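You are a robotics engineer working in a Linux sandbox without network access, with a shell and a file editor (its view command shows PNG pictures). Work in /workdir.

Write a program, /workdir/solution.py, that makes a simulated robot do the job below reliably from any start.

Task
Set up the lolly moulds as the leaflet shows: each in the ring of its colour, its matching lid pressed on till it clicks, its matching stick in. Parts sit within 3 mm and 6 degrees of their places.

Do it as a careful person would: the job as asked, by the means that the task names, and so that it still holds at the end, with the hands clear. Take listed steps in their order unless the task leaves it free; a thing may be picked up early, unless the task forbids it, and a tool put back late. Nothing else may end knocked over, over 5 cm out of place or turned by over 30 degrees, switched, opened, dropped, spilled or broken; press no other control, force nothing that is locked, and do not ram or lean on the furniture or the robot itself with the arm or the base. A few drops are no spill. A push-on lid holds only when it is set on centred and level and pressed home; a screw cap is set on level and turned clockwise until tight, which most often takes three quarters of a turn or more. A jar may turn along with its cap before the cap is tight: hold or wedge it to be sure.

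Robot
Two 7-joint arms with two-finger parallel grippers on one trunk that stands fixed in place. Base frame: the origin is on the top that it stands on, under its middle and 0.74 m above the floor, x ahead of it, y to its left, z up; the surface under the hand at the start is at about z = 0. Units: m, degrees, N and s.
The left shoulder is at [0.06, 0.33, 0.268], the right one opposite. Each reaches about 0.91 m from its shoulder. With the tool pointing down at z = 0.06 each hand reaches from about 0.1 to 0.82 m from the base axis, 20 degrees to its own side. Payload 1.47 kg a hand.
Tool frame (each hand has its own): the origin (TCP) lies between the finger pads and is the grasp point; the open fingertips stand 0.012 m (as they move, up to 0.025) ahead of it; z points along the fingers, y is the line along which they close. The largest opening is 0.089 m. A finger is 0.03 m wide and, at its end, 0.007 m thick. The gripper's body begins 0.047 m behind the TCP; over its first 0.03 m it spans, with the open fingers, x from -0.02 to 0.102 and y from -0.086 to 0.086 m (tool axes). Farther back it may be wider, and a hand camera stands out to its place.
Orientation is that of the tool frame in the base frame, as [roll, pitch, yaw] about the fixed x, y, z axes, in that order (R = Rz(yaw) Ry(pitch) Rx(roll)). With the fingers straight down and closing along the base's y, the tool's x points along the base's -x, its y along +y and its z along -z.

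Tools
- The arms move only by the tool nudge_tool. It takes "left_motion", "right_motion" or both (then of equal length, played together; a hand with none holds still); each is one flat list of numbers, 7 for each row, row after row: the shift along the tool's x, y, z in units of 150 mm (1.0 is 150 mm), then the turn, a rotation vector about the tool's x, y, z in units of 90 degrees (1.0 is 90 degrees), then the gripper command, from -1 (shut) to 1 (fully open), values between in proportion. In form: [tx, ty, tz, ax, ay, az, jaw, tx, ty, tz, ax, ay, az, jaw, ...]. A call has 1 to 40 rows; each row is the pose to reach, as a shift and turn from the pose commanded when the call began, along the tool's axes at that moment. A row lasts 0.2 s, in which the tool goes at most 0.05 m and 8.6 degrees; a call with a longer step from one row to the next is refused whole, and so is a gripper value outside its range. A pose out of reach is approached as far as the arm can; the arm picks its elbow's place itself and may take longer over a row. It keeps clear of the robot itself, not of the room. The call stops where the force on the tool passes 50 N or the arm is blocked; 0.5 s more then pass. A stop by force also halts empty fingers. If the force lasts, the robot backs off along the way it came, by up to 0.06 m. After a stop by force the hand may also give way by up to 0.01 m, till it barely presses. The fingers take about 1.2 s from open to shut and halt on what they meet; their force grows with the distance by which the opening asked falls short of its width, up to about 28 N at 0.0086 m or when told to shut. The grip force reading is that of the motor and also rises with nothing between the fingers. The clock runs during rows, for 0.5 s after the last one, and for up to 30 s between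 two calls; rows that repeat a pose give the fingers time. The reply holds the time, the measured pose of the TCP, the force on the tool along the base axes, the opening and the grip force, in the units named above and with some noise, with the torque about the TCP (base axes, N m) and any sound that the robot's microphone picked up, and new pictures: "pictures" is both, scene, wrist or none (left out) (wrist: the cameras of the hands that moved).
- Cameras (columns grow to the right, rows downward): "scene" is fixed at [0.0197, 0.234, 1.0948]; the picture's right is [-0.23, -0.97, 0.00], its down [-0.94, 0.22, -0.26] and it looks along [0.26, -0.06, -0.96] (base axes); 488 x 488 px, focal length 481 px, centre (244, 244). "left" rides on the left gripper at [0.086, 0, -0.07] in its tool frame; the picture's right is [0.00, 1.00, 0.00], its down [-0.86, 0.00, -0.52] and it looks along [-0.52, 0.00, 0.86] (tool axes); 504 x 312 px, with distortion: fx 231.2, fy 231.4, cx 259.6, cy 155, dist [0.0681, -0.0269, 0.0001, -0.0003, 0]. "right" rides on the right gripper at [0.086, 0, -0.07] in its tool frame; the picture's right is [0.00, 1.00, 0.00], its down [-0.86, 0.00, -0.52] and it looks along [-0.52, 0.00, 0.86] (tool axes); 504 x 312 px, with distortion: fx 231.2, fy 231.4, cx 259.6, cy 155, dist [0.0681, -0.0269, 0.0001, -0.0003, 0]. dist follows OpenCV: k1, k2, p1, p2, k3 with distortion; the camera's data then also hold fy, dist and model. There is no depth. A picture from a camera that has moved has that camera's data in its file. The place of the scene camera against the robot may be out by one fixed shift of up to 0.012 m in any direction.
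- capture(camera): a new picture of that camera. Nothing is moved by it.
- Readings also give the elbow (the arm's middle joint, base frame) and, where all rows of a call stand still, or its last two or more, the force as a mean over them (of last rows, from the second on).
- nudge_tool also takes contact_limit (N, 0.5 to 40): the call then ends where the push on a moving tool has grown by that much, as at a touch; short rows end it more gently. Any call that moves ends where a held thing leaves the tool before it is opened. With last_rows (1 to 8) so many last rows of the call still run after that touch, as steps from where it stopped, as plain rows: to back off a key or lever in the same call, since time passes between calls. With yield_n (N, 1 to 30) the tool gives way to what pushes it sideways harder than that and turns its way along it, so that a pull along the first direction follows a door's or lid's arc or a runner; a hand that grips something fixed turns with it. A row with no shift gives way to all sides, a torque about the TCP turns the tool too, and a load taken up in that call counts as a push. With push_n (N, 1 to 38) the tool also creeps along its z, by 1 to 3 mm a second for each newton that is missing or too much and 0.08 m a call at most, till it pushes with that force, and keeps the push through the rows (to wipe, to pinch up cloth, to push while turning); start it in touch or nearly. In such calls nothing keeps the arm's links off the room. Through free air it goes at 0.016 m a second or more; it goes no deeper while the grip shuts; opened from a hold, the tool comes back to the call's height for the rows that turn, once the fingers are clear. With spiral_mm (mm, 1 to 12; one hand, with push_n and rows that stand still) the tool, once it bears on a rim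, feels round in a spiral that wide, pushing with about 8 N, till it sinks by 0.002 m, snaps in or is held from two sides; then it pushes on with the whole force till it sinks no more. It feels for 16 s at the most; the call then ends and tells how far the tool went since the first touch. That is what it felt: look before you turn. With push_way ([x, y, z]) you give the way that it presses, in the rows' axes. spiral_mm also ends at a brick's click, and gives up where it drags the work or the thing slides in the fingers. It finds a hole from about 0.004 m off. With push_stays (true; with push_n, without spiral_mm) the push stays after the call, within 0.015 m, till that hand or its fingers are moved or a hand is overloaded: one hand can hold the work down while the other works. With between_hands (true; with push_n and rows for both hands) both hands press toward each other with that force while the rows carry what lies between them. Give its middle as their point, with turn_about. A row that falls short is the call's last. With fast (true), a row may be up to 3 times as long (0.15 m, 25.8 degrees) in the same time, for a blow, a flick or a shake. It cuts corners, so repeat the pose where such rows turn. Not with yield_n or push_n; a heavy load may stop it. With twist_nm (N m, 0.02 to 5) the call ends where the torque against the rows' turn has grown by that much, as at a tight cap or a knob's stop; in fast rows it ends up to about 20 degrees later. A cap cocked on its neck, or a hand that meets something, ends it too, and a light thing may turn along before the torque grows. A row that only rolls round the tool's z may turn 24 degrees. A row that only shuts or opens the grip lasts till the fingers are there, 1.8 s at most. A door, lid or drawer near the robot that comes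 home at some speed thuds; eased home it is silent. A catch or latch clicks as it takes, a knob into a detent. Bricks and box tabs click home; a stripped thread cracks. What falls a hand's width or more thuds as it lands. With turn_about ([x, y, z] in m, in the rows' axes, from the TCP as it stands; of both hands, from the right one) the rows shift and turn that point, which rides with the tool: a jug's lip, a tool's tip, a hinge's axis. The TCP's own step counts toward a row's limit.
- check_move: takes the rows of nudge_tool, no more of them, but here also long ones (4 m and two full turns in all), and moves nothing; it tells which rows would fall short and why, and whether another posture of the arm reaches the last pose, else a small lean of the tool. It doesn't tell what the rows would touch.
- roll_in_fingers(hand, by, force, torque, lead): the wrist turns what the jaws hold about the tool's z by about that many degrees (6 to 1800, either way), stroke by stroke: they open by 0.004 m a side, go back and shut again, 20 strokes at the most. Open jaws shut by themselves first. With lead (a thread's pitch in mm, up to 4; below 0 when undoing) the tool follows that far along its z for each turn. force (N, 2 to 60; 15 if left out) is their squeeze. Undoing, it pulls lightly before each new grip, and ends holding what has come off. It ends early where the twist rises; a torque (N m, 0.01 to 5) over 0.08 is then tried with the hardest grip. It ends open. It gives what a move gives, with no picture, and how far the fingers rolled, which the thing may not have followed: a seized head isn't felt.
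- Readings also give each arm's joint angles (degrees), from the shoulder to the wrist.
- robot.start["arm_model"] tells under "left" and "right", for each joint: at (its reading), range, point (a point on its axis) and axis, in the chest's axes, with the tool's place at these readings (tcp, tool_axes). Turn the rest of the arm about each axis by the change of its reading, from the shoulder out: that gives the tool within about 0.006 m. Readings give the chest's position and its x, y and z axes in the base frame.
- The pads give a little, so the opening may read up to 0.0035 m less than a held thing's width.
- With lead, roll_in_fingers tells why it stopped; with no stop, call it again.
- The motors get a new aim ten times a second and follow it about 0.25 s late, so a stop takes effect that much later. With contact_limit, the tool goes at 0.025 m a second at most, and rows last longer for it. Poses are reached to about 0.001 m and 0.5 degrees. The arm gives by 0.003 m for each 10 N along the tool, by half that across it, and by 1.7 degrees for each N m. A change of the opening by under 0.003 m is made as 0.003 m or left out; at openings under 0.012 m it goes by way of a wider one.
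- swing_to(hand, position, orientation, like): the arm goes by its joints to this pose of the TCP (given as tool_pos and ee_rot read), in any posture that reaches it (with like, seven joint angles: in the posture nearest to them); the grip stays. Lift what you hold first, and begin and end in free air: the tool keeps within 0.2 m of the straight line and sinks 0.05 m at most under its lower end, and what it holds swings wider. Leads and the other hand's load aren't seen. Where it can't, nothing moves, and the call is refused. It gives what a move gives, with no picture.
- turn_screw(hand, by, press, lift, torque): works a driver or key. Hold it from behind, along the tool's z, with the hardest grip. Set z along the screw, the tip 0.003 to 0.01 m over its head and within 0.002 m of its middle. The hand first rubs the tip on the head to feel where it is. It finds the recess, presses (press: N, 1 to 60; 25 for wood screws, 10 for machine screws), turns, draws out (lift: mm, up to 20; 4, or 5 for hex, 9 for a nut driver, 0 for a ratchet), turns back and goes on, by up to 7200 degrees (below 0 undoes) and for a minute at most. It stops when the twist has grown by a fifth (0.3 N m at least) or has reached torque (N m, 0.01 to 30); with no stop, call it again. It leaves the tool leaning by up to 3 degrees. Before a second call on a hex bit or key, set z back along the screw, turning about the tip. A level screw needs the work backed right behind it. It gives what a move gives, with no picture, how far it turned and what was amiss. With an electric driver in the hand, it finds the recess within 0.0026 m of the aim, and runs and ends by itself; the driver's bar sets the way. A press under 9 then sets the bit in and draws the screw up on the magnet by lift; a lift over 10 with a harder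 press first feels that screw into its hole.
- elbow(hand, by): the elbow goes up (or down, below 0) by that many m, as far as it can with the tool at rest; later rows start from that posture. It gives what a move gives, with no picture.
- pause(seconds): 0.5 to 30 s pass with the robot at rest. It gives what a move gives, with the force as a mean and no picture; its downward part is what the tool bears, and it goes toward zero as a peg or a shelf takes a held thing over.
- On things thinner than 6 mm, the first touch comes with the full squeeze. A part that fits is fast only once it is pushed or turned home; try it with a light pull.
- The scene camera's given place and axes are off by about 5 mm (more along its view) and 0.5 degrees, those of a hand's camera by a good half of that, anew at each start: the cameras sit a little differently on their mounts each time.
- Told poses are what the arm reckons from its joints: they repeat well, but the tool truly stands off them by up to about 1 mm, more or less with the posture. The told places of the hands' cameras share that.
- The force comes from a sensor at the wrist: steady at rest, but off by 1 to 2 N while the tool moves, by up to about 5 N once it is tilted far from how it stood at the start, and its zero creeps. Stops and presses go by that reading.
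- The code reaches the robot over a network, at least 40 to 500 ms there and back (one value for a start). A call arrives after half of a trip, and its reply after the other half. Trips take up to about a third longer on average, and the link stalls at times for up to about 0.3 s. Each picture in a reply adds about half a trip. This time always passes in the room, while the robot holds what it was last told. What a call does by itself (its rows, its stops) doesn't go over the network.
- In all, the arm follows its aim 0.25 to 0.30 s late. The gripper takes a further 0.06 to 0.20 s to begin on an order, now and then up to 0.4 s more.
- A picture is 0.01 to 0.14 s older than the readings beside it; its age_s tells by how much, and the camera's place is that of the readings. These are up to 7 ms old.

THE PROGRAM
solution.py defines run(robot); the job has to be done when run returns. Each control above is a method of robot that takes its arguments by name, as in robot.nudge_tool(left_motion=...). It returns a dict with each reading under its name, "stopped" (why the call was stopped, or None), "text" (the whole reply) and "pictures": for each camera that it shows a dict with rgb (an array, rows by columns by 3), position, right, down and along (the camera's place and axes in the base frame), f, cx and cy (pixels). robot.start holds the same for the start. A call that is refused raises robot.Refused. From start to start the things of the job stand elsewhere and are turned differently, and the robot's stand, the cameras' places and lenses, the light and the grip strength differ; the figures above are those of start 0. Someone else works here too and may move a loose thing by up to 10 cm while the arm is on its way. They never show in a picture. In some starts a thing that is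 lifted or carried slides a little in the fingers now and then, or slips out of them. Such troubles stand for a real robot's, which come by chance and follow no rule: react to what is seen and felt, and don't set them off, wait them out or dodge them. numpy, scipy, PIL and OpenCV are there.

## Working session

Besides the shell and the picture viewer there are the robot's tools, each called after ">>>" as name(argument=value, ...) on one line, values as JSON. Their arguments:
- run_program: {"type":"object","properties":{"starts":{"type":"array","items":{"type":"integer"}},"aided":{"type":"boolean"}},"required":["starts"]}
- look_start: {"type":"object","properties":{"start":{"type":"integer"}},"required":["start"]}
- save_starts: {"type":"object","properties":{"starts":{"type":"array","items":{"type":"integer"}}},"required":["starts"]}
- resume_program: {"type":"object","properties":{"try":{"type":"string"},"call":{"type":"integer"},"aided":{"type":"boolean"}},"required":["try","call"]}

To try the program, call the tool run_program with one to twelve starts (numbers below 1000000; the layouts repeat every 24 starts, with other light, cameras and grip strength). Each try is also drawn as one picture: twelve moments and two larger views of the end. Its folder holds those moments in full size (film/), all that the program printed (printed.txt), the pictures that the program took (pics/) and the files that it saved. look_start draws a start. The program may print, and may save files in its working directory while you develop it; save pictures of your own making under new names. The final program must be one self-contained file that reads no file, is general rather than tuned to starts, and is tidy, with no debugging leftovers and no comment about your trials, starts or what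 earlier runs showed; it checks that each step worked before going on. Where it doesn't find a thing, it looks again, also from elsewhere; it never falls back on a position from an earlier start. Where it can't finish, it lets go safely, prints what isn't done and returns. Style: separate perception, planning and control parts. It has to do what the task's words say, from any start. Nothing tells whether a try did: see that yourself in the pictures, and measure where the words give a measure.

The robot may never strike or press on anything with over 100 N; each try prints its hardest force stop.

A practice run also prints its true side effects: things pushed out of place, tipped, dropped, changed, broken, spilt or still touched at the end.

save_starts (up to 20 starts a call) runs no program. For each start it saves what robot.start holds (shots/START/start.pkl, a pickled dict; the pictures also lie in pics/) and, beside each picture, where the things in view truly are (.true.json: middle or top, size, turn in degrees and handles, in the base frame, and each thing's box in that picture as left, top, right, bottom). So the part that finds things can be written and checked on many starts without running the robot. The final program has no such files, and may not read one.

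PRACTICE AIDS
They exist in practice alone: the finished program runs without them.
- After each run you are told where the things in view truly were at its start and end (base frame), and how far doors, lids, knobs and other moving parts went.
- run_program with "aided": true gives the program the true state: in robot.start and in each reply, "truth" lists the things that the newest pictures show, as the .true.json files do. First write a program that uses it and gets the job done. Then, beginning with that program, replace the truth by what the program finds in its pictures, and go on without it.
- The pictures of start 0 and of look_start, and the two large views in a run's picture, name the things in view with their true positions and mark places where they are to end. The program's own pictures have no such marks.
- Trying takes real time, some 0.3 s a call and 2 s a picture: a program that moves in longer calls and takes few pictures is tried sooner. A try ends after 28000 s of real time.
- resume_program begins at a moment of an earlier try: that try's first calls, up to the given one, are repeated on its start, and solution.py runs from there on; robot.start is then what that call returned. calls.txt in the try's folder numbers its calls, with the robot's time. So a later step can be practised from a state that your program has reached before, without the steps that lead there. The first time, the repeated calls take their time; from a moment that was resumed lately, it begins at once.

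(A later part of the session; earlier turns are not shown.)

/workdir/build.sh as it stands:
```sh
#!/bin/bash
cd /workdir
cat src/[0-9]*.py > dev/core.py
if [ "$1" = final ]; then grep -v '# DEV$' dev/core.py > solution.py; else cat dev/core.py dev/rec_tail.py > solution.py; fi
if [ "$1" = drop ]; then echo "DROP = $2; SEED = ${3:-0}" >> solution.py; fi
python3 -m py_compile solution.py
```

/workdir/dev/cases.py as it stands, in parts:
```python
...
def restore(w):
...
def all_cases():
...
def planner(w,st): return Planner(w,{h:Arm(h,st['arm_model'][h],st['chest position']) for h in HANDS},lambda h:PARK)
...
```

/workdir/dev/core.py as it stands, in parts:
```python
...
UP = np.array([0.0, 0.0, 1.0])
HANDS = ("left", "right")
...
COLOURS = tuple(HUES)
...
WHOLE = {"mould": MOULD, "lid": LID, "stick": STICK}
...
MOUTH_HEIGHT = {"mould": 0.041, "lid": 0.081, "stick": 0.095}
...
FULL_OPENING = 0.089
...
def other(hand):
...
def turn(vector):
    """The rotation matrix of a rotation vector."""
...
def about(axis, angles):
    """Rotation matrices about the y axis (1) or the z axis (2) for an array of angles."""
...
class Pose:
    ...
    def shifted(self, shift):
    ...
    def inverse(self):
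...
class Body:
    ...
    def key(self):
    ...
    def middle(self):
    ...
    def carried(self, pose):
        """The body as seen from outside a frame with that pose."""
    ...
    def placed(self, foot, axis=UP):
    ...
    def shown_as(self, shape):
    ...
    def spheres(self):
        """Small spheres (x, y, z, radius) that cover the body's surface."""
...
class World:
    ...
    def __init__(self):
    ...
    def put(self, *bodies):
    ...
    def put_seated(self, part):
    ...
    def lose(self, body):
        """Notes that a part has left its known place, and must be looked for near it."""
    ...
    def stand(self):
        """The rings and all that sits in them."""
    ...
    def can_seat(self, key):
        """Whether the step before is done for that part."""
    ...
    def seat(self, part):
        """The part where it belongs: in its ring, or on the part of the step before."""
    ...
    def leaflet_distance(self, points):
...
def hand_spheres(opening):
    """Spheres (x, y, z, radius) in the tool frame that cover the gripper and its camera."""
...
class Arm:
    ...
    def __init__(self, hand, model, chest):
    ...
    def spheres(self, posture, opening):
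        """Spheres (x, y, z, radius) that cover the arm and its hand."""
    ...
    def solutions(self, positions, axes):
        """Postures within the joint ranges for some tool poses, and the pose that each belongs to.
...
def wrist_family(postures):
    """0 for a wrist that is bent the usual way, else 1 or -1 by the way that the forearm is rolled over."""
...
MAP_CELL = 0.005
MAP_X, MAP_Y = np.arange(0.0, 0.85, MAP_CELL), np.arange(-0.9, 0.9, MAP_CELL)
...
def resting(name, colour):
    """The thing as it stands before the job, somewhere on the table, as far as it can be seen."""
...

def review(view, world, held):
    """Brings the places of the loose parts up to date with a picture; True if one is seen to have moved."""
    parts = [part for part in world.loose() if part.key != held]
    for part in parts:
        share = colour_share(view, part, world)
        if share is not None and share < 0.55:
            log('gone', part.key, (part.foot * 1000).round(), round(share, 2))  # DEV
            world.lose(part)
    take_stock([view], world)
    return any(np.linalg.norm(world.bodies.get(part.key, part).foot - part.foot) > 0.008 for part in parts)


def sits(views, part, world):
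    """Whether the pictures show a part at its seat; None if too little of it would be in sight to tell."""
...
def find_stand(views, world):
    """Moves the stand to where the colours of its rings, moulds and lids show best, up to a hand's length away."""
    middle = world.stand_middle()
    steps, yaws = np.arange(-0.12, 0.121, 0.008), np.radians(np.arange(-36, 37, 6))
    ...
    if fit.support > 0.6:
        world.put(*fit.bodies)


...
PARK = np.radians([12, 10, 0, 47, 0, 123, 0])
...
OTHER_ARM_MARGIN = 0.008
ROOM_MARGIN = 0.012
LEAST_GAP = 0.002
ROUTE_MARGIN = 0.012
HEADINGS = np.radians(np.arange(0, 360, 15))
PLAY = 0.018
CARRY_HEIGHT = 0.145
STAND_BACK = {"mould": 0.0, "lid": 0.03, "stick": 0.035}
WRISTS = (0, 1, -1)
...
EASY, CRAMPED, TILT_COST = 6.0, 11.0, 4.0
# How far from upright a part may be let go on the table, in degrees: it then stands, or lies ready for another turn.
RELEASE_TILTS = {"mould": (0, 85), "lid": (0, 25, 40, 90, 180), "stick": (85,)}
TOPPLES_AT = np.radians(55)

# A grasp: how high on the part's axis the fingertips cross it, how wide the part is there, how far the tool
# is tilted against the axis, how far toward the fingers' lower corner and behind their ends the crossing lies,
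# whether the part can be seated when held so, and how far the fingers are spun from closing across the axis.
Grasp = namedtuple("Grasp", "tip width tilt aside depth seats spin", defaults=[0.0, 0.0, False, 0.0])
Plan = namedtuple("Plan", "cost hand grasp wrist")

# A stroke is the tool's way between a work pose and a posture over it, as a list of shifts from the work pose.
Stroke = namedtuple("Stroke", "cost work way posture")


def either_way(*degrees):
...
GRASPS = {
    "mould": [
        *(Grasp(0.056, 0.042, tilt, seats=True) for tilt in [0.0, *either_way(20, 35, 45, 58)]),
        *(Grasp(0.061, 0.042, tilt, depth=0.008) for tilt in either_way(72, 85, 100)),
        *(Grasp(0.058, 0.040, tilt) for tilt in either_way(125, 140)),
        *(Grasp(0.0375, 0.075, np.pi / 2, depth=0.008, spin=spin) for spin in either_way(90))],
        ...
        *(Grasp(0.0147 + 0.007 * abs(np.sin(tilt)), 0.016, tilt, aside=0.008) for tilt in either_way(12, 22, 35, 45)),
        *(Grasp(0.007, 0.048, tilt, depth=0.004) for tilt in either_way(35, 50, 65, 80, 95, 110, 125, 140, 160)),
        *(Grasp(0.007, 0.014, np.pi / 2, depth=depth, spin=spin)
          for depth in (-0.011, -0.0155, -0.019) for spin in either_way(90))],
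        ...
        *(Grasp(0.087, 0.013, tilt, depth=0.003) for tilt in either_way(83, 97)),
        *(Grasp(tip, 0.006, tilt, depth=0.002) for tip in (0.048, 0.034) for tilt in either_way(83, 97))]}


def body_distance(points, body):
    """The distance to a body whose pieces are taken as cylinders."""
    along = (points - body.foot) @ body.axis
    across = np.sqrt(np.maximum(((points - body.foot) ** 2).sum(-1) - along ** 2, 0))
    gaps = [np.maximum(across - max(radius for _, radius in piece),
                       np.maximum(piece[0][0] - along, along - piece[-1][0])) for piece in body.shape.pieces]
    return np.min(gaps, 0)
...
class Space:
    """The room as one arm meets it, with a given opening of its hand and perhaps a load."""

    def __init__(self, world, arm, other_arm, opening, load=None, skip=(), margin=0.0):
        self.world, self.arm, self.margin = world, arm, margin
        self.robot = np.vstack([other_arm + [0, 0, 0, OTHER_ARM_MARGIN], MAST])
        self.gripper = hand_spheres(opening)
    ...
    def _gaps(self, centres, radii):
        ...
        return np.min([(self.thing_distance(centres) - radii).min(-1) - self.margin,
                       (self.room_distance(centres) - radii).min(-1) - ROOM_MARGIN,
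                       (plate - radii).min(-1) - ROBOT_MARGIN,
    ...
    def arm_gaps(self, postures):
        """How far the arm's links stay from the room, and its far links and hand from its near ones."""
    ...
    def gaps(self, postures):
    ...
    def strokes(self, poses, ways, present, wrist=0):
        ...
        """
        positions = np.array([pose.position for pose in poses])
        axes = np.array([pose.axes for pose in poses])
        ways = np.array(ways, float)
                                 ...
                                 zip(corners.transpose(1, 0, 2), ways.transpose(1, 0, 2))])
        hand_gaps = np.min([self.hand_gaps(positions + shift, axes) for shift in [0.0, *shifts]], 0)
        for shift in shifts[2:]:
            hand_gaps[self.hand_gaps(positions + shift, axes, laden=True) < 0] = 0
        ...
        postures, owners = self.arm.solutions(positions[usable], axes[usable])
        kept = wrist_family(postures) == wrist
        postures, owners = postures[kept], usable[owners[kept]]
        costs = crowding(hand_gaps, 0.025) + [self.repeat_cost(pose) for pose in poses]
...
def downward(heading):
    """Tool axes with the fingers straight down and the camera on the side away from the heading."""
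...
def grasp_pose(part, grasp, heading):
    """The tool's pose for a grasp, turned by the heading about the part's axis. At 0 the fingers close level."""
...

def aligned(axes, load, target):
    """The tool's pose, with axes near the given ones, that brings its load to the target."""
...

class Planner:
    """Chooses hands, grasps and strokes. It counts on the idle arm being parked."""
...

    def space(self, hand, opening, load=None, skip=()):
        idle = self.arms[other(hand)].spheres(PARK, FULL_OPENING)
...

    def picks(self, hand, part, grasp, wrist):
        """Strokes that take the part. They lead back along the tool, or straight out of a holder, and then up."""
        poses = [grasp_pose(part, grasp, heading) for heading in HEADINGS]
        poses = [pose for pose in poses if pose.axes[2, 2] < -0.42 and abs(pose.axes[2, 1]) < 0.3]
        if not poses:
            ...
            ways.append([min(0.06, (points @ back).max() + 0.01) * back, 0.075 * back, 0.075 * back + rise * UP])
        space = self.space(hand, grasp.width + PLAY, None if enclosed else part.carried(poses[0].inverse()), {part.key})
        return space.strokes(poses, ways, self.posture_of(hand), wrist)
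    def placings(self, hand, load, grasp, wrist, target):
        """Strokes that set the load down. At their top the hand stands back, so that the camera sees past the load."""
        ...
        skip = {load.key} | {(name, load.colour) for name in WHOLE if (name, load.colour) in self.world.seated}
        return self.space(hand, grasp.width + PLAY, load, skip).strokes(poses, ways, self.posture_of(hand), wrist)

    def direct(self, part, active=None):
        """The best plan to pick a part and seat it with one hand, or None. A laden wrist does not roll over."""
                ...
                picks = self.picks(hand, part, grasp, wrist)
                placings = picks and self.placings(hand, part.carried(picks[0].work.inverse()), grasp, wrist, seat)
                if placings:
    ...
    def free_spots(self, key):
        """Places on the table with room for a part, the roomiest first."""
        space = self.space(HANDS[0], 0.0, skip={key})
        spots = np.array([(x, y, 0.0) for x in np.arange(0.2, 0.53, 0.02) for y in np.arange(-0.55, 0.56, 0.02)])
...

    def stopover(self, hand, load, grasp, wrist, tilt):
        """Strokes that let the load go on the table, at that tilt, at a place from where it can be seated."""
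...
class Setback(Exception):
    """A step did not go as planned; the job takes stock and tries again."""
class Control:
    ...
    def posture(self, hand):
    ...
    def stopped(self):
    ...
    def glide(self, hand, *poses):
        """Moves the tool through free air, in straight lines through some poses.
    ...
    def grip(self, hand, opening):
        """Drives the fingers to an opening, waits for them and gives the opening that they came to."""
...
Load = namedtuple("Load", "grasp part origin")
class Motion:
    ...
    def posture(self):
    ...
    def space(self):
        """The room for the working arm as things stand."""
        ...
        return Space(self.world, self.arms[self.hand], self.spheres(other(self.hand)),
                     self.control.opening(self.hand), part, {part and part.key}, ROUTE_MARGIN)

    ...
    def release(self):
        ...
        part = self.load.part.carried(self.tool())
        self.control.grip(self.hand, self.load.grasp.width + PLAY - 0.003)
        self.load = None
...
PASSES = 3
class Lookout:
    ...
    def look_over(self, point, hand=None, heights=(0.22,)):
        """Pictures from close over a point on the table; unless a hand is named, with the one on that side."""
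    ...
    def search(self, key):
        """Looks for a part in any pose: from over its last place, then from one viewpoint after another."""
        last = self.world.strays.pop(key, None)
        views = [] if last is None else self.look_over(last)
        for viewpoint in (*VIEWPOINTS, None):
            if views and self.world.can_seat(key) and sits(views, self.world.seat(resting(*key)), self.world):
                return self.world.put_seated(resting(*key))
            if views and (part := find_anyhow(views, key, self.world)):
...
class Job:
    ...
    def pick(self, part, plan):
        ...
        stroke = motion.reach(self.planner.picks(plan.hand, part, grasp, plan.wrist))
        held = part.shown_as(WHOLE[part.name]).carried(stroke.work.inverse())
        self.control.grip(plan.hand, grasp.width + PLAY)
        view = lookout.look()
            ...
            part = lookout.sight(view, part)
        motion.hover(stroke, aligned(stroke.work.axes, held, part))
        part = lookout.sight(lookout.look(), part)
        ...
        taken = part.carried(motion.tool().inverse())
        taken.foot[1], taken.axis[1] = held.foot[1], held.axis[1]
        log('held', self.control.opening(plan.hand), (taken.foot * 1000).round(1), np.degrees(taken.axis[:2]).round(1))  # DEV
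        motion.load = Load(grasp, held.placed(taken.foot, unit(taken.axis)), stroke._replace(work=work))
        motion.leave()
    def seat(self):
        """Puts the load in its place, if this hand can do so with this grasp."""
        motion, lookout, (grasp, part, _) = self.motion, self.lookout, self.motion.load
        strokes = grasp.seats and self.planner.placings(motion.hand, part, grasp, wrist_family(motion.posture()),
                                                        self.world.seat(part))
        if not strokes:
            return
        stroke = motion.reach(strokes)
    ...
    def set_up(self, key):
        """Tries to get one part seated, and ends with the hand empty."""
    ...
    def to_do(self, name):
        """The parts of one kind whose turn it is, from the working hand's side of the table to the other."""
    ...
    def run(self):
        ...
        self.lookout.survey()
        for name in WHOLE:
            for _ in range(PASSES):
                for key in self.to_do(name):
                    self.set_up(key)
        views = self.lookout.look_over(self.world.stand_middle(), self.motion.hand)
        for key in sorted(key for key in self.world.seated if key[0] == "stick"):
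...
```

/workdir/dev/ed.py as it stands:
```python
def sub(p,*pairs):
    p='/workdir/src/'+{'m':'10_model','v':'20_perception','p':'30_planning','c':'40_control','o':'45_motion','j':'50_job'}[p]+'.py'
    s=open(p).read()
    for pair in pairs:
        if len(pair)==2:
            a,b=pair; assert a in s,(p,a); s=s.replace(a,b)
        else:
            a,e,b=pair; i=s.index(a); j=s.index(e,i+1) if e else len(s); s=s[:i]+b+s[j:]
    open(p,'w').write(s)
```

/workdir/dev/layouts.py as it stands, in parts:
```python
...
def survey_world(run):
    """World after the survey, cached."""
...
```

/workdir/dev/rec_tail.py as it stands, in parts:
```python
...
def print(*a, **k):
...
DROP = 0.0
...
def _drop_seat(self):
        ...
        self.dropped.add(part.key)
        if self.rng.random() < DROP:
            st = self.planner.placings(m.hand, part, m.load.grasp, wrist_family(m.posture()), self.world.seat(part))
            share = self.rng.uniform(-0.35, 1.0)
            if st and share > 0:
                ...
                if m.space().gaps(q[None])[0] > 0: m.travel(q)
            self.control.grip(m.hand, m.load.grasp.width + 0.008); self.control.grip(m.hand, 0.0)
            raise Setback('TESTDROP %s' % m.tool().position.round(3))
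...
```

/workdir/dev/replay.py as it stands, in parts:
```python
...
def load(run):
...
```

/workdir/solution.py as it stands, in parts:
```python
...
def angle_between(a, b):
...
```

```bash
cd /workdir && cp -r src src_021 && cd dev && cat > /tmp/e.py <<'E'
from ed import sub
sub('m',("""Until they are measured, wall and leaflet are taken to be close.""","""Until they are measured, walls and leaflet are taken to be close."""),
("        self.wall = -0.46\n","        self.side_wall, self.far_wall = -0.46, 0.7\n"))
sub('v',("""    \"\"\"Places the wall at the table's right edge, and the leaflet where it covers the table.\"\"\"""","""    \"\"\"Places the walls at the table's right and far edges, and the leaflet where it covers the table.\"\"\""""),
("""    world.wall = MAP_Y[~table & (MAP_Y < -0.3)].max(initial=MAP_Y[0])
""","""    world.side_wall = MAP_Y[~table & (MAP_Y < -0.3)].max(initial=MAP_Y[0])
    table = (cells > 0.5).sum(1) > 80
    world.far_wall = MAP_X[~table & (MAP_X > 0.65)].min(initial=MAP_X[-1]) - MAP_CELL
"""),
("return -0.25 < x < 0.78 and abs(y) < 0.9","return -0.25 < x < world.far_wall + 0.02 and abs(y) < 0.9"))
sub('p',("""        return np.minimum(self.world.leaflet_distance(points), points[..., 1] - self.world.wall)""",
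"""        world = self.world
        return np.min([world.leaflet_distance(points), points[..., 1] - world.side_wall,
                       world.far_wall - points[..., 0]], 0)"""))
sub('j',("self.world.wall = min(self.world.wall,","self.world.side_wall = min(self.world.side_wall,"))
E
python3 /tmp/e.py 2>&1 || (cp /tmp/e.py ./_e.py && python3 _e.py); cd .. && ./build.sh; sed -i 's/w\.wall/w.side_wall/g' dev/*.py; cat > dev/t_outcomes.py <<'E'
import glob,re,collections
out=collections.defaultdict(list)
for d in sorted(glob.glob('/workdir/runs/0[12]*_start*/calls.log')):
    run=d.split('/')[-2]
    if int(run[:3])<16: continue
    L=open(d).read().split('\n'); first=set()
    for i,l in enumerate(L):
        m=re.search(r'PRINT (\w+) (\w+): (TESTDROP|it slipped|stopped.*left the|.*no longer|.*leaves)',l)
        if m and (m[1],m[2]) not in first:
            first.add((m[1],m[2])); res='?'; last=None
            for k in L[i+1:]:
                a=re.match(r"\s+(\w+|==) \('%s', '%s'\) \[([^\]]*)\] ?(.*)"%(m[2],m[1]),k)
                if not a: continue
                if a[1]=='fallen': last='t%s z%.0f'%(a[3].split()[-1],float(a[2].split()[2]))
                if a[1] in('upright','found'): last='up'
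                if a[1]=='==': res=f"{last}{' NONE' if a[3]=='None' else ''}"; break
            done=not re.search(r'Not done:.*%s %s'%(m[1],m[2]),L[-2]+L[-3])
            out[m[2]].append(('R:' if m[3]!='TESTDROP' else '')+res+('' if done else ' X'))
for k,v in out.items(): print(k,len(v),sum('X' in x for x in v),' | '.join(v))
E
python3 dev/t_outcomes.py; grep -h PRINT runs/01[678]*/calls.log | cut -c1-120 | sed 's/PRINT [a-z]* //' | sort | uniq -c | sort -rn | head
```

```text
Traceback (most recent call last):
  File "/tmp/e.py", line 1, in <module>
    from ed import sub
ModuleNotFoundError: No module named 'ed'
mould 25 3 R:t89 z20 | R:t86 z18 | R:up | R:t85 z18 | R:t86 z18 NONE X | R:t86 z18 NONE X | R:t85 z18 | R:t86 z18 | t86 z18 NONE X | t87 z19 | t86 z18 | up | t86 z19 | t85 z18 | t87 z60 | t85 z18 | t180 z38 | t86 z18 | t86 z18 | t86 z18 | t85 z18 | t86 z18 NONE | t0 z77 | R:t85 z18 NONE | R:t85 z18
lid 17 8 R:t165 z14 | R:up | R:t82 z68 NONE X | t180 z12 X | t147 z15 X | t170 z56 NONE X | up | t146 z15 | up NONE X | t180 z12 | t180 z12 X | up | up | R:up X | t147 z15 | t180 z12 X | t9 z16
stick 20 7 R:up | R:up | t90 z10 NONE X | t84 z83 | t90 z10 NONE X | t90 z10 | up | t90 z52 NONE X | t76 z100 | up | up | up | t90 z10 NONE X | t89 z51 NONE X | t90 z10 | up | t90 z10 | t90 z10 NONE X | up | t90 z51 NONE X
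     88   lid: there was no clear way for the arm
     36   mould: a move fell short
     25   PRINT All six moulds are set up.
     20   mould: the fingers did not close on it
     19   mould: there was no clear way for the arm
     12   failed left [24. 11. 23. 82.  8. 82. 57.] [ 64.   9.  16. 118.  23.  43. 109.] [24. 11. 23. 82.  8. 82. 57
     12   failed left [24. 11. 23. 82.  8. 82. 57.] [ 63.   5.  19. 124.  21.  35. 127.] [24. 11. 23. 82.  8. 82. 57
     12   failed left [24. 11. 23. 82.  8. 82. 57.] [ 18.  18.  65. 119.   3.  40. 123.] [24. 11. 23. 82.  8. 82. 57
     12   failed left [  20.  -45.  -10.  154.  143.  -56. -116.] [ 48. -57. -26. 156. 158. -79. -98.] [  20.  -45. 
     12   failed left [  20.  -45.  -10.  154.  143.  -56. -116.] [  16.  -47.  -16.  154.  168.  -72. -126.] [  20.
```

```bash
cd /workdir && python3 - <<'E'
import glob,re,numpy as np
Q=[];N=[]
for d in glob.glob('runs/0[12]*/calls.log'):
    if int(d[5:8])<16: continue
    for l in open(d):
        m=re.match(r'\s+stroke (\w+) \S+ \[([^\]]*)\]',l)
        if m: Q.append(np.array(m[2].split(),float))
        m=re.match(r'\s+no route (\w+) \[([^\]]*)\] \[([^\]]*)\]',l)
        if m: N.append(np.array(m[3].split(),float))
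Q=np.array(Q);N=np.array(N)
b=[0,30,60,80,90,100,110,120,140,180]
print(np.histogram(abs(Q[:,2]),b)[0],np.histogram(abs(N[:,2]),b)[0]); print(np.histogram(abs(Q[:,0]),b)[0],np.histogram(abs(N[:,0]),b)[0])
E
cd dev; cat t_case.py; python3 cases.py
```

```text
[1626  189   21    5   10   10    8    7    2] [  0   0   0   0   0   0   0   2 154]
[465 773 436  63  54  25  15  23  24] [  0   0   0   0   0   0   0  10 146]
from layouts import *
w,st=survey_world('016_start4'); arms={h:Arm(h,st['arm_model'][h],st['chest position']) for h in HANDS}
P=Planner(w,arms,lambda h:PARK)
for c in COLOURS:
    if c!='orange': w.put_seated(w.bodies['mould',c])
for mid,ax in (([.4302,-.1248,.0184],[-.12,-.99,.07]),([.527,.233,.018],[.71,.7,.08])):
    ax=unit(np.array(ax)); b=Body(MOULD,'orange',np.array(mid)-.0375*ax,ax); w.put(b); print(P.choose(b,'left'))
```

View /workdir/dev/a.png

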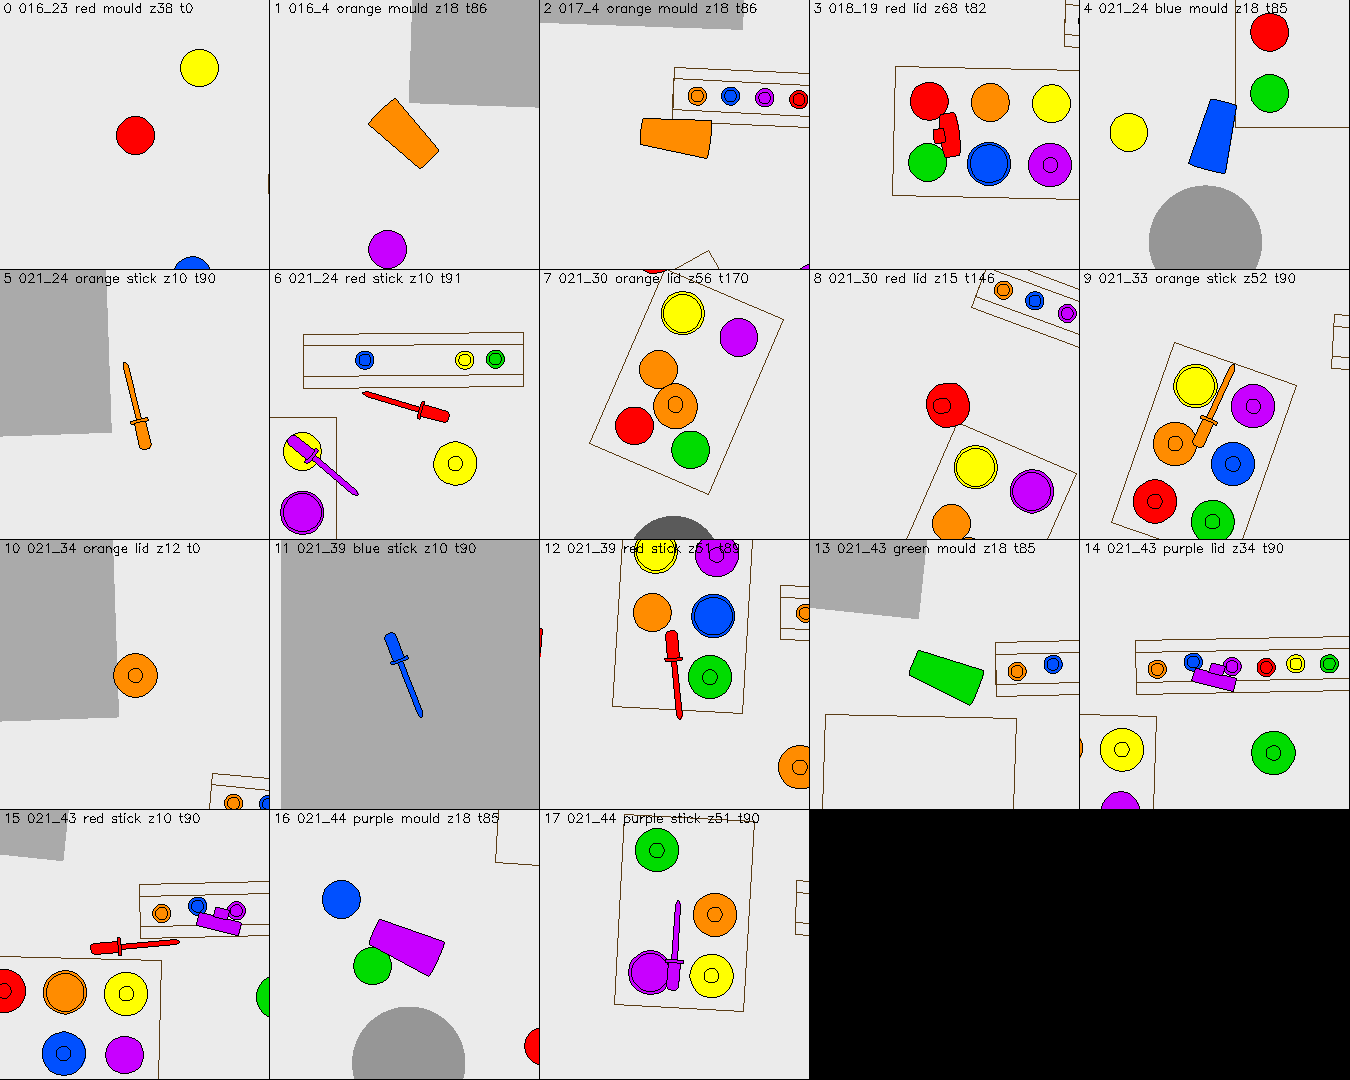

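```bash
cd /workdir/dev && cat > _e.py <<'E'
from ed import sub
sub('p',
("PLAY = 0.018\n","# By so much the fingers are opened wider than a part: as a rule, and where there is little room.\nPLAY, TIGHT_PLAY = 0.018, 0.008\n"),
("# How far from upright a part may","# A stroke is the tool's way",'''# How far from upright a part may be let go on the table, in degrees: it then stands, or lies ready for another turn.
RELEASE_TILTS = {"mould": (0, 85), "lid": (0, 25, 40, 52, 146, 180, 90), "stick": (85,)}
TOPPLES_AT = np.radians(55)
# How far the tool may lean from straight down, and how far the line along which it closes may slope.
MOST_LEAN, MOST_SLOPE = np.radians(72), np.radians(33)

# A grasp: how high on the part's axis the fingertips cross it, how wide the part is there, how far the tool
# is tilted against the axis, how far toward the fingers' lower corner and behind their ends the crossing lies,
# whether the part can be seated when held so, how far the fingers are spun from closing across the axis, and the play.
Grasp = namedtuple("Grasp", "tip width tilt aside depth seats spin play", defaults=[0.0, 0.0, False, 0.0, PLAY])
Plan = namedtuple("Plan", "cost hand grasp wrist")

'''),
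("""        *(Grasp(0.007, 0.048, tilt, depth=0.004) for tilt in either_way(35, 50, 65, 80, 95, 110, 125, 140, 160)),
""","""        *(Grasp(0.007, 0.048, tilt, depth=0.008) for tilt in either_way(*range(35, 180, 12))),
"""),
("""for tilt in either_way(83, 97))]}
""","""for tilt in either_way(83, 97))]}
ODD_GRASPS = {
    "mould": [Grasp(tip, min(0.032 + 0.16 * tip, 0.042), tilt, depth=0.004)
              for tip in np.arange(-0.004, 0.081, 0.012) for tilt in either_way(55, 72, 90, 108, 125)],
    "lid": [Grasp(0.007, 0.048, tilt, depth=0.003) for tilt in either_way(*range(0, 181, 15))],
    "stick": [Grasp(tip, 0.006 if tip < 0.051 else 0.02 if tip < 0.084 else 0.013, tilt, aside=0.006, depth=0.002)
              for tip in np.arange(0.012, 0.105, 0.009) for tilt in either_way(55, 72, 90, 108, 125)]}
TIGHT_GRASPS = {name: [grasp._replace(play=TIGHT_PLAY) for grasp in GRASPS[name] + ODD_GRASPS[name]] for name in WHOLE}
"""),
("""    def __init__(self, world, arm, other_arm, opening, load=None, skip=(), margin=0.0):
        self.world, self.arm, self.margin = world, arm, margin
""","""    def __init__(self, world, arm, other_arm, opening, load, skip, margin, room_margin):
        self.world, self.arm, self.margin, self.room_margin = world, arm, margin, room_margin
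"""),
(".min(-1) - ROOM_MARGIN",".min(-1) - self.room_margin"),
("ROOM_MARGIN = 0.012\n",""),
("""        kept = wrist_family(postures) == wrist
""","""        kept = (wrist_family(postures) == wrist) & (np.abs(postures[:, 2]) < np.radians(130))
"""),
("""        hand_gaps = np.min([self.hand_gaps(positions + shift, axes) for shift in [0.0, *shifts]], 0)
""","""        hand_gaps = self.hand_gaps(positions, axes)
        if hand_gaps.max() <= LEAST_GAP:
            return []
        hand_gaps = np.min([hand_gaps] + [self.hand_gaps(positions + shift, axes) for shift in shifts], 0)
"""),
("def aligned(axes, load, target):",'''def held(part, grasp):
    """The part in the frame of a tool that has it in that grasp."""
    return part.shown_as(WHOLE[part.name]).carried(grasp_pose(part, grasp, 0.0).inverse())


def aligned(axes, load, target):'''),
("class Planner:",'''def let_down(load, grasp, tilt):
    """The load as it touches the table at that tilt, with its middle over the origin; None if the hand is in the way."""
    x, y, _ = downward(0.0) @ load.axis
    body = load.placed(np.zeros(3), about(2, np.arctan2(y, x)) @ about(1, tilt) @ UP)
    target = body.placed([*-body.middle[:2], -body.lowest], body.axis)
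    tool, hand = aligned(downward(0.0), load, target), hand_spheres(grasp.width + grasp.play)
    clear = (tool.position[2] + hand[:, :3] @ tool.axes[2] - hand[:, 3]).min() > LEAST_GAP
    return target if clear and tool.axes[2, 2] < -np.cos(MOST_LEAN) and abs(tool.axes[2, 1]) < 0.2 else None


def release_tilts(part):
    """The tilts at which a part that is taken from this pose may be let go, the best first."""
    return [tilt for tilt in np.radians(RELEASE_TILTS[part.name]) if tilt < part.tilt + 0.4]


def approach_height(target):
    """How far over the target a load still hangs free of its seat."""
    return (MOUTH_HEIGHT[target.name] - target.foot[2] if target.lowest > 0.003 else 0.004) + 0.011


class Planner:'''),
("    def space(self, hand, opening","    def picks(",'''    def space(self, hand, grasp, load, skip):
        idle = self.arms[other(hand)].spheres(PARK, FULL_OPENING)
        return Space(self.world, self.arms[hand], idle, grasp.width + grasp.play, load, skip, 0.0, grasp.play - 0.006)

'''),
("if pose.axes[2, 2] < -0.42 and abs(pose.axes[2, 1]) < 0.3]","\n                 if pose.axes[2, 2] < -np.cos(MOST_LEAN) and abs(pose.axes[2, 1]) < np.sin(MOST_SLOPE)]"),
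("for pose in poses \n","for pose in poses\n"),
("self.space(hand, grasp.width + PLAY, None if enclosed else part.carried(poses[0].inverse()), {part.key})","self.space(hand, grasp, None if enclosed else held(part, grasp), {part.key})"),
("self.space(hand, grasp.width + PLAY, load, skip)","self.space(hand, grasp, load, skip)"),
("self.placings(hand, part.carried(picks[0].work.inverse()), grasp, wrist, seat)","self.placings(hand, held(part, grasp), grasp, wrist, seat)"),
("space = self.space(HANDS[0], 0.0, skip={key})","space = self.space(HANDS[0], GRASPS[key[0]][0], None, {key})"),
("    def stopover(",None,'''    def takes(self, part, grasps):
        """The plans to pick the part with one of these grasps, the best first."""
        return sorted(Plan(stroke.cost + TILT_COST * abs(grasp.tilt), hand, grasp, wrist)
                      for grasp, hand, wrist in product(grasps, HANDS, WRISTS)
                      for stroke in self.picks(hand, part, grasp, wrist)[:1])

    def lies_ready(self, part, bearable):
        """Whether a part that lies there can be seated next or, if it is a lid on its neck, be turned further."""
        if part.name != "lid":
            plan = self.direct(part)
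            return plan is not None and plan.cost < bearable
        tilt = max(tilt for tilt in release_tilts(part) if tilt < part.tilt - 0.4 and tilt != np.pi / 2)
        grasps = [grasp for grasp in GRASPS["lid"] if let_down(held(part, grasp), grasp, tilt)]
        return any(self.picks(hand, part, grasp, 0) for grasp, hand in product(grasps, HANDS))

    def stopover(self, hand, load, grasp, wrist, tilt):
        """Strokes that let the load go on the table, at that tilt, at a place from where it can be seated."""
        target = let_down(load, grasp, tilt)
        for spot in self.free_spots(load.key) if target else ():
            strokes = self.placings(hand, load, grasp, wrist, target.placed(target.foot + spot, target.axis))
            upright = strokes and self.direct(load.placed(spot))
            if upright and tilt < TOPPLES_AT:
                return strokes
            for work in {id(stroke.work): stroke.work for stroke in strokes if upright}.values():
                if self.lies_ready(load.carried(work), upright.cost + EASY):
                    return [stroke for stroke in strokes if stroke.work is work]
        return []

    def detour(self, part, grasps):
        """A plan that takes the part to a stopover, where it is more upright or easier to get at; or None."""
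        plans = self.takes(part, grasps)
        for tilt in release_tilts(part):
            for plan in [plan for plan in plans if let_down(held(part, plan.grasp), plan.grasp, tilt)][:8]:
                if self.stopover(plan.hand, held(part, plan.grasp), plan.grasp, plan.wrist, tilt):
                    return plan
        return None

    def choose(self, part, active):
        """The next plan for a part, or None."""
        plan = self.direct(part, active)
        if plan is not None and self.picks(plan.hand, part, plan.grasp, plan.wrist)[0].cost < CRAMPED:
            return plan
        return self.detour(part, GRASPS[part.name]) or plan or self.detour(part, TIGHT_GRASPS[part.name])
'''))
sub('o',("{part and part.key}, ROUTE_MARGIN)","{part and part.key}, ROUTE_MARGIN, ROUTE_MARGIN)"),
("self.load.grasp.width + PLAY - 0.003","self.load.grasp.width + PLAY - 0.003"))
sub('j',("        held = part.shown_as(WHOLE[part.name]).carried(stroke.work.inverse())\n","        aim = held(part, grasp)\n"),
("grasp.width + PLAY)","grasp.width + grasp.play)"),("axes, held, part)","axes, aim, part)"),
("= held.foot[1], held.axis[1]","= aim.foot[1], aim.axis[1]"),("Load(grasp, held.placed","Load(grasp, aim.placed"))
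sub('o',("self.load.grasp.width + PLAY - 0.003","self.load.grasp.width + 0.85 * self.load.grasp.play"))
sub('v',("def review(view, world, held):","def review(view, world, in_hand):"),("part.key != held]","part.key != in_hand]"))
E
python3 _e.py; cd ..; ./build.sh; cd dev; cat > t_cases.py <<'E'
from cases import *
import time
from multiprocessing import Pool
C=all_cases()
def f(i):
    run,w,st,k=C[i]; w.far_wall=0.765; w.side_wall=w.__dict__.get('wall',w.side_wall); P=planner(w,st); t=time.process_time(); p=P.choose(w.bodies[k],'left')
    return f"{i} {k[0]} {time.process_time()-t:.0f}s "+('None' if p is None else f"{p.cost:.1f} {p.hand} w{p.wrist} tip{p.grasp.tip*1000:.0f} t{np.degrees(p.grasp.tilt):.0f} spin{np.degrees(p.grasp.spin):.0f} play{p.grasp.play*1000:.0f} {p.grasp.seats}")
with Pool(2) as p: print('\n'.join(p.map(f,eval(sys.argv[1]) if len(sys.argv)>1 else range(len(C)),1)))
E
OMP_NUM_THREADS=1 python3 t_cases.py
```

```text
0 mould 1s 1.3 left w0 tip56 t0 spin0 play18 True
1 mould 4s 7.9 left w0 tip38 t90 spin-90 play18 False
2 mould 4s 8.3 left w0 tip38 t90 spin90 play18 False
3 lid 3s 9.0 left w0 tip7 t90 spin90 play18 False
4 mould 5s None
5 stick 10s 7.0 right w0 tip80 t-55 spin0 play8 True
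6 stick 9s 6.7 left w0 tip80 t-45 spin0 play8 True
7 lid 2s None
8 lid 4s 11.4 right w0 tip7 t120 spin0 play8 False
9 stick 3s None
10 lid 3s 6.5 left w0 tip20 t-45 spin0 play8 False
11 stick 11s 8.8 right w0 tip21 t-72 spin0 play8 False
12 stick 5s None
13 mould 16s 7.7 right w0 tip20 t-90 spin0 play8 False
14 lid 2s None
15 stick 3s None
16 mould 6s 11.2 left w0 tip80 t90 spin0 play8 False
17 stick 3s None
```

```bash
cd /workdir/dev && cat > t_why.py <<'E'
from cases import *
C=all_cases()
for i in eval(sys.argv[1]):
    run,w,st,k=C[i]; w.far_wall=0.765; w.side_wall=w.__dict__.get('wall',w.side_wall); P=planner(w,st); part=w.bodies[k]; R=[]
    for g in TIGHT_GRASPS[k[0]]:
        for hand in HANDS:
            sp=P.space(hand,g,None,{k})
            for h in HEADINGS:
                p=grasp_pose(part,g,h)
                if p.axes[2,2]<-np.cos(MOST_LEAN) and abs(p.axes[2,1])<np.sin(MOST_SLOPE):
                    c=p.position+sp.gripper[:,:3]@p.axes.T; gaps=np.array([sp._gaps(c[None,j:j+1],sp.gripper[j:j+1,3])[0] for j in range(len(c))]) if sp.hand_gaps(p.position[None],p.axes[None])[0]>-0.004 else np.array([-1])
                    R.append((round(gaps.min()*1000,1),hand,round(g.tip*1000),round(np.degrees(g.tilt)),round(np.degrees(h)),str((sp.gripper[gaps.argmin()]*1000).round()),g))
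    R.sort(reverse=True); print(i,k,'takes',len(P.takes(part,TIGHT_GRASPS[k[0]])))
    for r in R[:6:2]: print('   ',*r[:-1])
E
python3 t_why.py '[4,9,12,15,17]'
```

```text
4 ('mould', 'blue') takes 0
    15.5 left 80 72 180 [ 11. -29.  19.   4.]
    13.8 left 56 58 180 [ -7.  52. -39.  12.]
    12.3 left 80 55 180 [ 11. -29.  19.   4.]
9 ('stick', 'orange') takes 0
    -2.6 right 12 125 180 [11. 11. 21.  4.]
    -2.6 left 12 125 180 [11. 11. 21.  4.]
    -3.2 right 12 125 165 [ 11. -12.   9.   6.]
12 ('stick', 'red') takes 36
    4.6 right 12 108 165 [-11. -11.  21.   4.]
    4.6 left 12 108 165 [-11. -11.  21.   4.]
    4.0 right 12 125 180 [-11.  11.  21.   4.]
15 ('stick', 'red') takes 0
    -2.3 right 12 125 150 [-11.  11.  21.   4.]
    -2.3 left 12 125 150 [-11.  11.  21.   4.]
    -3.5 right 48 -55 15 [ -7.  18. -20.  12.]
17 ('stick', 'purple') takes 0
    2.0 right 21 72 195 [ -7. -18. -20.  12.]
    2.0 left 21 72 195 [ -7. -18. -20.  12.]
    1.7 right 30 90 210 [-11.  11.  21.   4.]
```

```bash
cd /workdir && python3 - <<'E'
import glob,re,numpy as np
R=[]
for d in sorted(glob.glob('runs/0[12]*/calls.log')):
    if int(d[5:8])<16: continue
    n=0
    for l in open(d):
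        if l[0].isdigit(): n=l.split()[0]
        m=re.match(r"\s+base \('(\w+)', '(\w+)'\) \[([^\]]*)\] (\S+) (\d+) to ring \[([^\]]*)\]",l)
        if m: R.append((float(m[4]),int(m[5]),m[1],m[2],d[5:-10],n,round(float(np.linalg.norm(np.array(m[6].split(),float))),1)))
R.sort(); print(len(R))
for r in R[:22]: print(*r,end=' | ')
print(); R.sort(key=lambda r:-r[-1])
for r in R[:12]: print(*r,end=' | ')
E
grep -c spiral_mm runs/01[678]*/calls.log | grep -v ':0'; grep -h "high" runs/01[78]*/calls.log | awk '{print int($2)}' | sort -n | uniq -c | tr '\n' ' '
```

```text
481
0.0 0 lid green 021_start34 522 1.3 | 0.0 0 lid purple 021_start24 846 0.5 | 0.0 0 lid yellow 021_start41 971 0.5 | 0.0 26 lid yellow 021_start30 631 1.5 | 0.0 28 lid yellow 021_start30 638 1.5 | 0.5 24 lid blue 018_start5 328 0.4 | 0.62 13 lid yellow 018_start0 334 0.8 | 0.73 22 lid green 018_start1 299 1.2 | 0.74 23 lid purple 017_start9 301 0.5 | 0.75 24 lid red 018_start1 329 0.5 | 0.76 17 lid red 018_start16 345 0.9 | 0.76 34 lid purple 018_start23 355 0.4 | 0.78 18 lid red 016_start21 686 0.2 | 0.79 28 lid orange 018_start1 374 0.7 | 0.8 25 lid purple 016_start18 312 0.4 | 0.8 30 lid blue 017_start23 377 0.4 | 0.81 32 lid orange 016_start23 393 0.9 | 0.85 27 lid green 016_start18 267 0.3 | 0.86 21 lid orange 016_start21 747 0.8 | 0.86 22 lid purple 018_start20 360 0.8 | 0.86 22 lid yellow 017_start21 351 0.4 | 0.86 29 lid purple 018_start1 344 0.4 | 
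1.0 26 mould blue 018_start13 128 1.9 | 0.96 28 mould red 016_start8 153 1.8 | 1.0 27 mould purple 018_start20 209 1.7 | 0.97 30 mould green 016_start21 315 1.6 | 1.0 33 mould yellow 016_start18 232 1.6 | 0.0 26 lid yellow 021_start30 631 1.5 | 0.0 28 lid yellow 021_start30 638 1.5 | 0.93 30 mould blue 017_start13 148 1.5 | 0.93 30 mould red 017_start9 239 1.5 | 0.96 28 mould blue 017_start5 374 1.5 | 0.97 31 mould yellow 021_start30 197 1.5 | 1.0 28 lid green 017_start10 340 1.5 |       1 -3       1 -2     279 0     134 1       4 2       2 5       1 6 
```

```bash
cd /workdir/dev && cat > _e.py <<'E'
from ed import sub
sub('p',
('"stick": (85,)}','"stick": (90,)}'),
("""        for shift in shifts[2:]:
            hand_gaps[self.hand_gaps(positions + shift, axes, laden=True) < 0] = 0
""","""        at_rest = np.clip(self.hand_gaps(positions, axes, laden=True) - 0.002, -0.004 - self.room_margin, 0)
        for shift in shifts[2:]:
            hand_gaps[self.hand_gaps(positions + shift, axes, laden=True) < at_rest] = 0
"""),("at_rest","allowed"))
sub('o',
('''        """The room for the working arm as things stand."""
        part = self.load and self.load.part
''','''        """The room for the working arm as things stand. It keeps more distance after each setback."""
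        part = self.load and self.load.part
        margin = ROUTE_MARGIN + 0.002 * np.clip(len(self.world.tried) - 2, 0, 6)
'''),("ROUTE_MARGIN, ROUTE_MARGIN)","margin, margin)"))
sub('c',
("and a count of clicks.","and counts of events."),
("        self.clicks = 0\n","        self.clicks = self.knocks = 0\n"),
("""    def stopped(self):
        return self.reading["stopped"]

""",""),
("""        if self.stopped():
            raise Setback(self.stopped())
        return True""","""        self._check_free()
        return True"""),
("""            if self.stopped():
                raise Setback(self.stopped())
""","""            self._check_free()
"""),
("    def _rows(self,",'''    def _check_free(self):
        """Makes sure that nothing has stopped a move through free air."""
        if reason := self.reading["stopped"]:
            self.knocks += "force" in reason
            raise Setback(reason)

    def _rows(self,'''))
sub('j',
("PASSES = 3\n","PASSES = 3\nMOST_KNOCKS = 2\n"),
("""            if key not in world.bodies or key in world.seated:
                return
""","""            if self.control.knocks >= MOST_KNOCKS:
                raise Setback("the arm keeps meeting something that it has not seen")
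            if key not in world.bodies or key in world.seated or not world.can_seat(key):
                return
"""))
E
python3 _e.py; cd ..; ./build.sh; grep -h -o "stopped[^{]*" runs/0[12]*/calls.log | sed 's/[0-9]\+/N/g; s/left\|right/H/g' | cut -c1-110 | sort | uniq -c | sort -rn; cd dev;  OMP_NUM_THREADS=1 python3 t_cases.py '[4,9,12,13,15,16,17]'
```

```text
    970 stopped in row N (H hand): TOUCH  
     38 stopped (H hand): the force on the tool passed its limit at N N (the readings are from after the stop) 
     31 stopped (H hand): the held thing H the tool 
     19 stopped (H hand): the force on the tool passed its limit at N N (the readings are from after the stop); the co
     16 stopped (H hand): the held thing H the tool; the commanded pose is now the measured one
     13 stopped in row N (H hand): the held thing H the tool 
     10 stopped in row N (H hand): the held thing H the tool; the commanded pose is now the measured one
      6 stopped in row N (H hand): the held thing H the tool  
      4 stopped in row N (H hand): TOUCH 
      2 stopped in row N (H hand): the arm was blocked (arm near the robot's body) 
      1 stopped in row N (H hand): the arm was blocked (arm near the robot's body); the commanded pose is now the meas
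      1 stopped (H hand): the held thing H the tool  
4 mould 5s None
9 stick 3s None
12 stick 8s 9.1 right w0 tip12 t90 spin0 play8 False
13 mould 17s 7.0 right w0 tip20 t-72 spin0 play8 False
15 stick 3s None
16 mould 7s 11.2 left w0 tip80 t90 spin0 play8 False
17 stick 3s None
```

```bash
cd /workdir/dev && cat > t_why2.py <<'E'
from cases import *
C=all_cases()
run,w,st,k=C[int(sys.argv[1])]; w.far_wall=0.765; w.side_wall=w.__dict__.get('wall',w.side_wall); P=planner(w,st); part=w.bodies[k]; R=[]
print(part.middle,part.axis)
for g in TIGHT_GRASPS[k[0]]:
    for hand in HANDS:
        sp=P.space(hand,g,None,{k})
        for h in HEADINGS:
            p=grasp_pose(part,g,h)
            if p.axes[2,2]<-np.cos(MOST_LEAN) and abs(p.axes[2,1])<np.sin(MOST_SLOPE):
                hg=sp.hand_gaps(p.position[None],p.axes[None])[0]
                if hg>0:
                    q,_=sp.arm.solutions(p.position[None],p.axes[None]); q=q[abs(q[:,2])<2.27]
                    if len(q):
                        a=sp.arm_gaps(q); up=[sp.hand_gaps((p.position-d*p.axes[:,2]+u*UP)[None],p.axes[None])[0] for d,u in((.03,0),(.075,0),(.075,.07))]
                        R.append((round(a.max()*1000),round(hg*1000),hand,round(g.tip*1000),round(np.degrees(g.tilt)),round(np.degrees(h)),str(np.degrees(q[a.argmax()]).round()),str(np.round(np.array(up)*1000))))
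R.sort(reverse=True)
for r in R[:8]: print(*r)
E
python3 t_why2.py 4
```

```text
[0.1785 0.3188 0.0181] [-0.96528165  0.24878393  0.07961086]
0 1 left 56 -108 15 [  -0.   15.  -11.  151. -171.  -41.  144.] [ 3. 23. 66.]
-4 1 left 68 125 195 [-70.  90.  79. 150. 122. -90.  60.] [ 3. 13. 53.]
-21 5 left 68 -108 0 [ -65.   54.   89.  164.  126.  -62. -112.] [-4. 21. 71.]
-26 1 left 56 108 195 [-132.   61.  102.  173.  -51.   78. -164.] [ 3. 23. 66.]
-31 5 left 61 -100 0 [  88.   52.  -99.  170. -124.  -55.   96.] [ 7. 24. 71.]
-33 3 left 44 -90 0 [  98.   42. -115.  174. -127.  -45.   96.] [ 7. 26. 78.]
-33 2 left 80 -108 0 [  77.   22.  -78.  160. -156.  -40.  140.] [ 5. 29. 72.]
-44 3 left 56 -90 0 [ 116.   25. -128.  172. -147.  -33.  120.] [18. 35. 78.]
```

```bash
cd /workdir/dev && cat > _e.py <<'E'
from ed import sub
sub('j',
("""            if views and self.world.can_seat(key) and sits(views, self.world.seat(resting(*key)), self.world):
""","""            if views and may_sit and sits(views, self.world.seat(resting(*key)), self.world):
"""),
("""        views = [] if last is None else self.look_over(last)
""","""        views = [] if last is None else self.look_over(last)
        may_sit = key[0] != "lid" and self.world.can_seat(key)
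"""),
("""            world.put(*fit.bodies)
        return world.seat(part)""","""            if fit.support < 0.3 and fit.in_sight >= 15:
                if base.name == "mould":
                    world.lose(base)
                raise Setback("its mould does not stand straight")
            world.put(*fit.bodies)
        return world.seat(part)"""),
("""        strokes = grasp.seats and self.planner.placings(motion.hand, part, grasp, wrist_family(motion.posture()),
                                                        self.world.seat(part))
        if not strokes:
""","""        strokes = grasp.seats and self.world.can_seat(part.key) and self.planner.placings(
            motion.hand, part, grasp, wrist_family(motion.posture()), self.world.seat(part))
        if not strokes:
"""),
("""        for name in WHOLE:
            for _ in range(PASSES):
                for key in self.to_do(name):
                    self.set_up(key)
""","""        for steps in range(1, len(WHOLE) + 1):
            for name in list(WHOLE)[:steps] * PASSES:
                for key in self.to_do(name):
                    self.set_up(key)
"""))
s=open('rec_tail.py').read()
s=s.replace("self.rng.random() < DROP:","self.rng.random() < (DROP[list(WHOLE).index(part.name)] if DROP else 0):")
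s=s.replace("uniform(-0.35, 1.0)","uniform(-0.3, 0.4)")
s=s.replace("            self.control.grip(m.hand, m.load.grasp.width + 0.008)","            elif share < 0: self.control.glide(m.hand, m.tool().shifted(share * 0.2 * UP))\n            self.control.grip(m.hand, m.load.grasp.width + 0.008)")
s+='''
STEPS = 3
_to_do = Job.to_do
Job.to_do = lambda self, name: _to_do(self, name) if list(WHOLE).index(name) < STEPS else []
'''
open('rec_tail.py','w').write(s)
E
python3 _e.py; cd ..; sed -i 's/SEED = ${3:-0}"/SEED = ${3:-0}; STEPS = ${4:-3}"/' build.sh; ./build.sh; cd dev; cat > t_lid.py <<'E'
from cases import *
import time
w,st=survey_world('018_start0'); w=restore(w); w.far_wall=.765; P=planner(w,st)
for c in COLOURS: w.put_seated(w.bodies['mould',c])
rng=np.random.default_rng(0)
for c in COLOURS:
    old=w.bodies['lid',c]; t=np.radians(rng.choice([180,146])); b=old.placed([0,0,0],about(2,rng.uniform(0,6.3))@about(1,t)@UP); b=b.placed([*old.foot[:2],-b.lowest],b.axis); out=[]
    for _ in range(4):
        w.put(b); t0=time.process_time(); p=P.choose(b,'right')
        if p is None: out.append('None'); break
        out.append(f"{np.degrees(b.tilt):.0f}: {p.cost:.1f} {p.hand} w{p.wrist} t{np.degrees(p.grasp.tilt):.0f} p{p.grasp.play*1000:.0f} {time.process_time()-t0:.0f}s")
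        if p.grasp.seats: break
        l=held(b,p.grasp)
        for tilt in release_tilts(b):
            if s:=P.stopover(p.hand,l,p.grasp,p.wrist,tilt): break
        b=l.carried(s[0].work); out[-1]+=f' ->{np.degrees(tilt):.0f} c{s[0].cost:.1f}'
        if tilt<TOPPLES_AT: b=b.placed([*b.middle[:2],0])
    print(old.foot.round(2),' | '.join(out)); w.put(old)
E
python3 t_lid.py
```

```text
[ 0.26 -0.28  0.  ] 146: 10.3 left w1 t107 p18 7s ->40 c7.1 | 0: 3.1 right w0 t0 p18 1s
[0.49 0.02 0.  ] 146: 11.1 left w0 t119 p18 4s ->52 c4.4 | 0: 3.1 right w0 t0 p18 1s
[ 0.15 -0.    0.  ] 180: 11.9 left w0 t-119 p18 10s ->146 c2.1 | 146: 9.7 left w0 t107 p18 9s ->40 c4.9 | 0: 2.8 left w0 t0 p18 1s
[ 0.28  0.01 -0.  ] 180: 11.9 left w0 t-119 p18 12s ->146 c2.1 | 146: 11.0 left w0 t119 p18 8s ->52 c4.7 | 0: 2.3 right w0 t0 p18 1s
[0.09 0.1  0.  ] 146: 12.1 right w0 t-131 p18 5s ->146 c2.0 | 146: 10.0 right w0 t-95 p18 7s ->52 c3.0 | 0: 3.2 right w0 t0 p18 1s
[ 0.53 -0.14  0.  ] 146: 10.2 left w0 t107 p18 6s ->40 c4.9 | 0: 3.1 right w0 t0 p18 1s
```

```bash
cd /workdir/dev && cat > _e.py <<'E'
from ed import sub
sub('p',("Plan(stroke.cost + TILT_COST * abs(grasp.tilt), hand, grasp, wrist)\n","Plan(stroke.cost + TILT_COST * angle_between(stroke.work.axes[:, 2], -UP), hand, grasp, wrist)\n"))
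E
python3 _e.py; cd ..; ./build.sh drop "(0,0.8,0)" 1 2; tail -2 solution.py
```

```text
Job.to_do = lambda self, name: _to_do(self, name) if list(WHOLE).index(name) < STEPS else []
DROP = (0,0.8,0); SEED = 1; STEPS = 2
```

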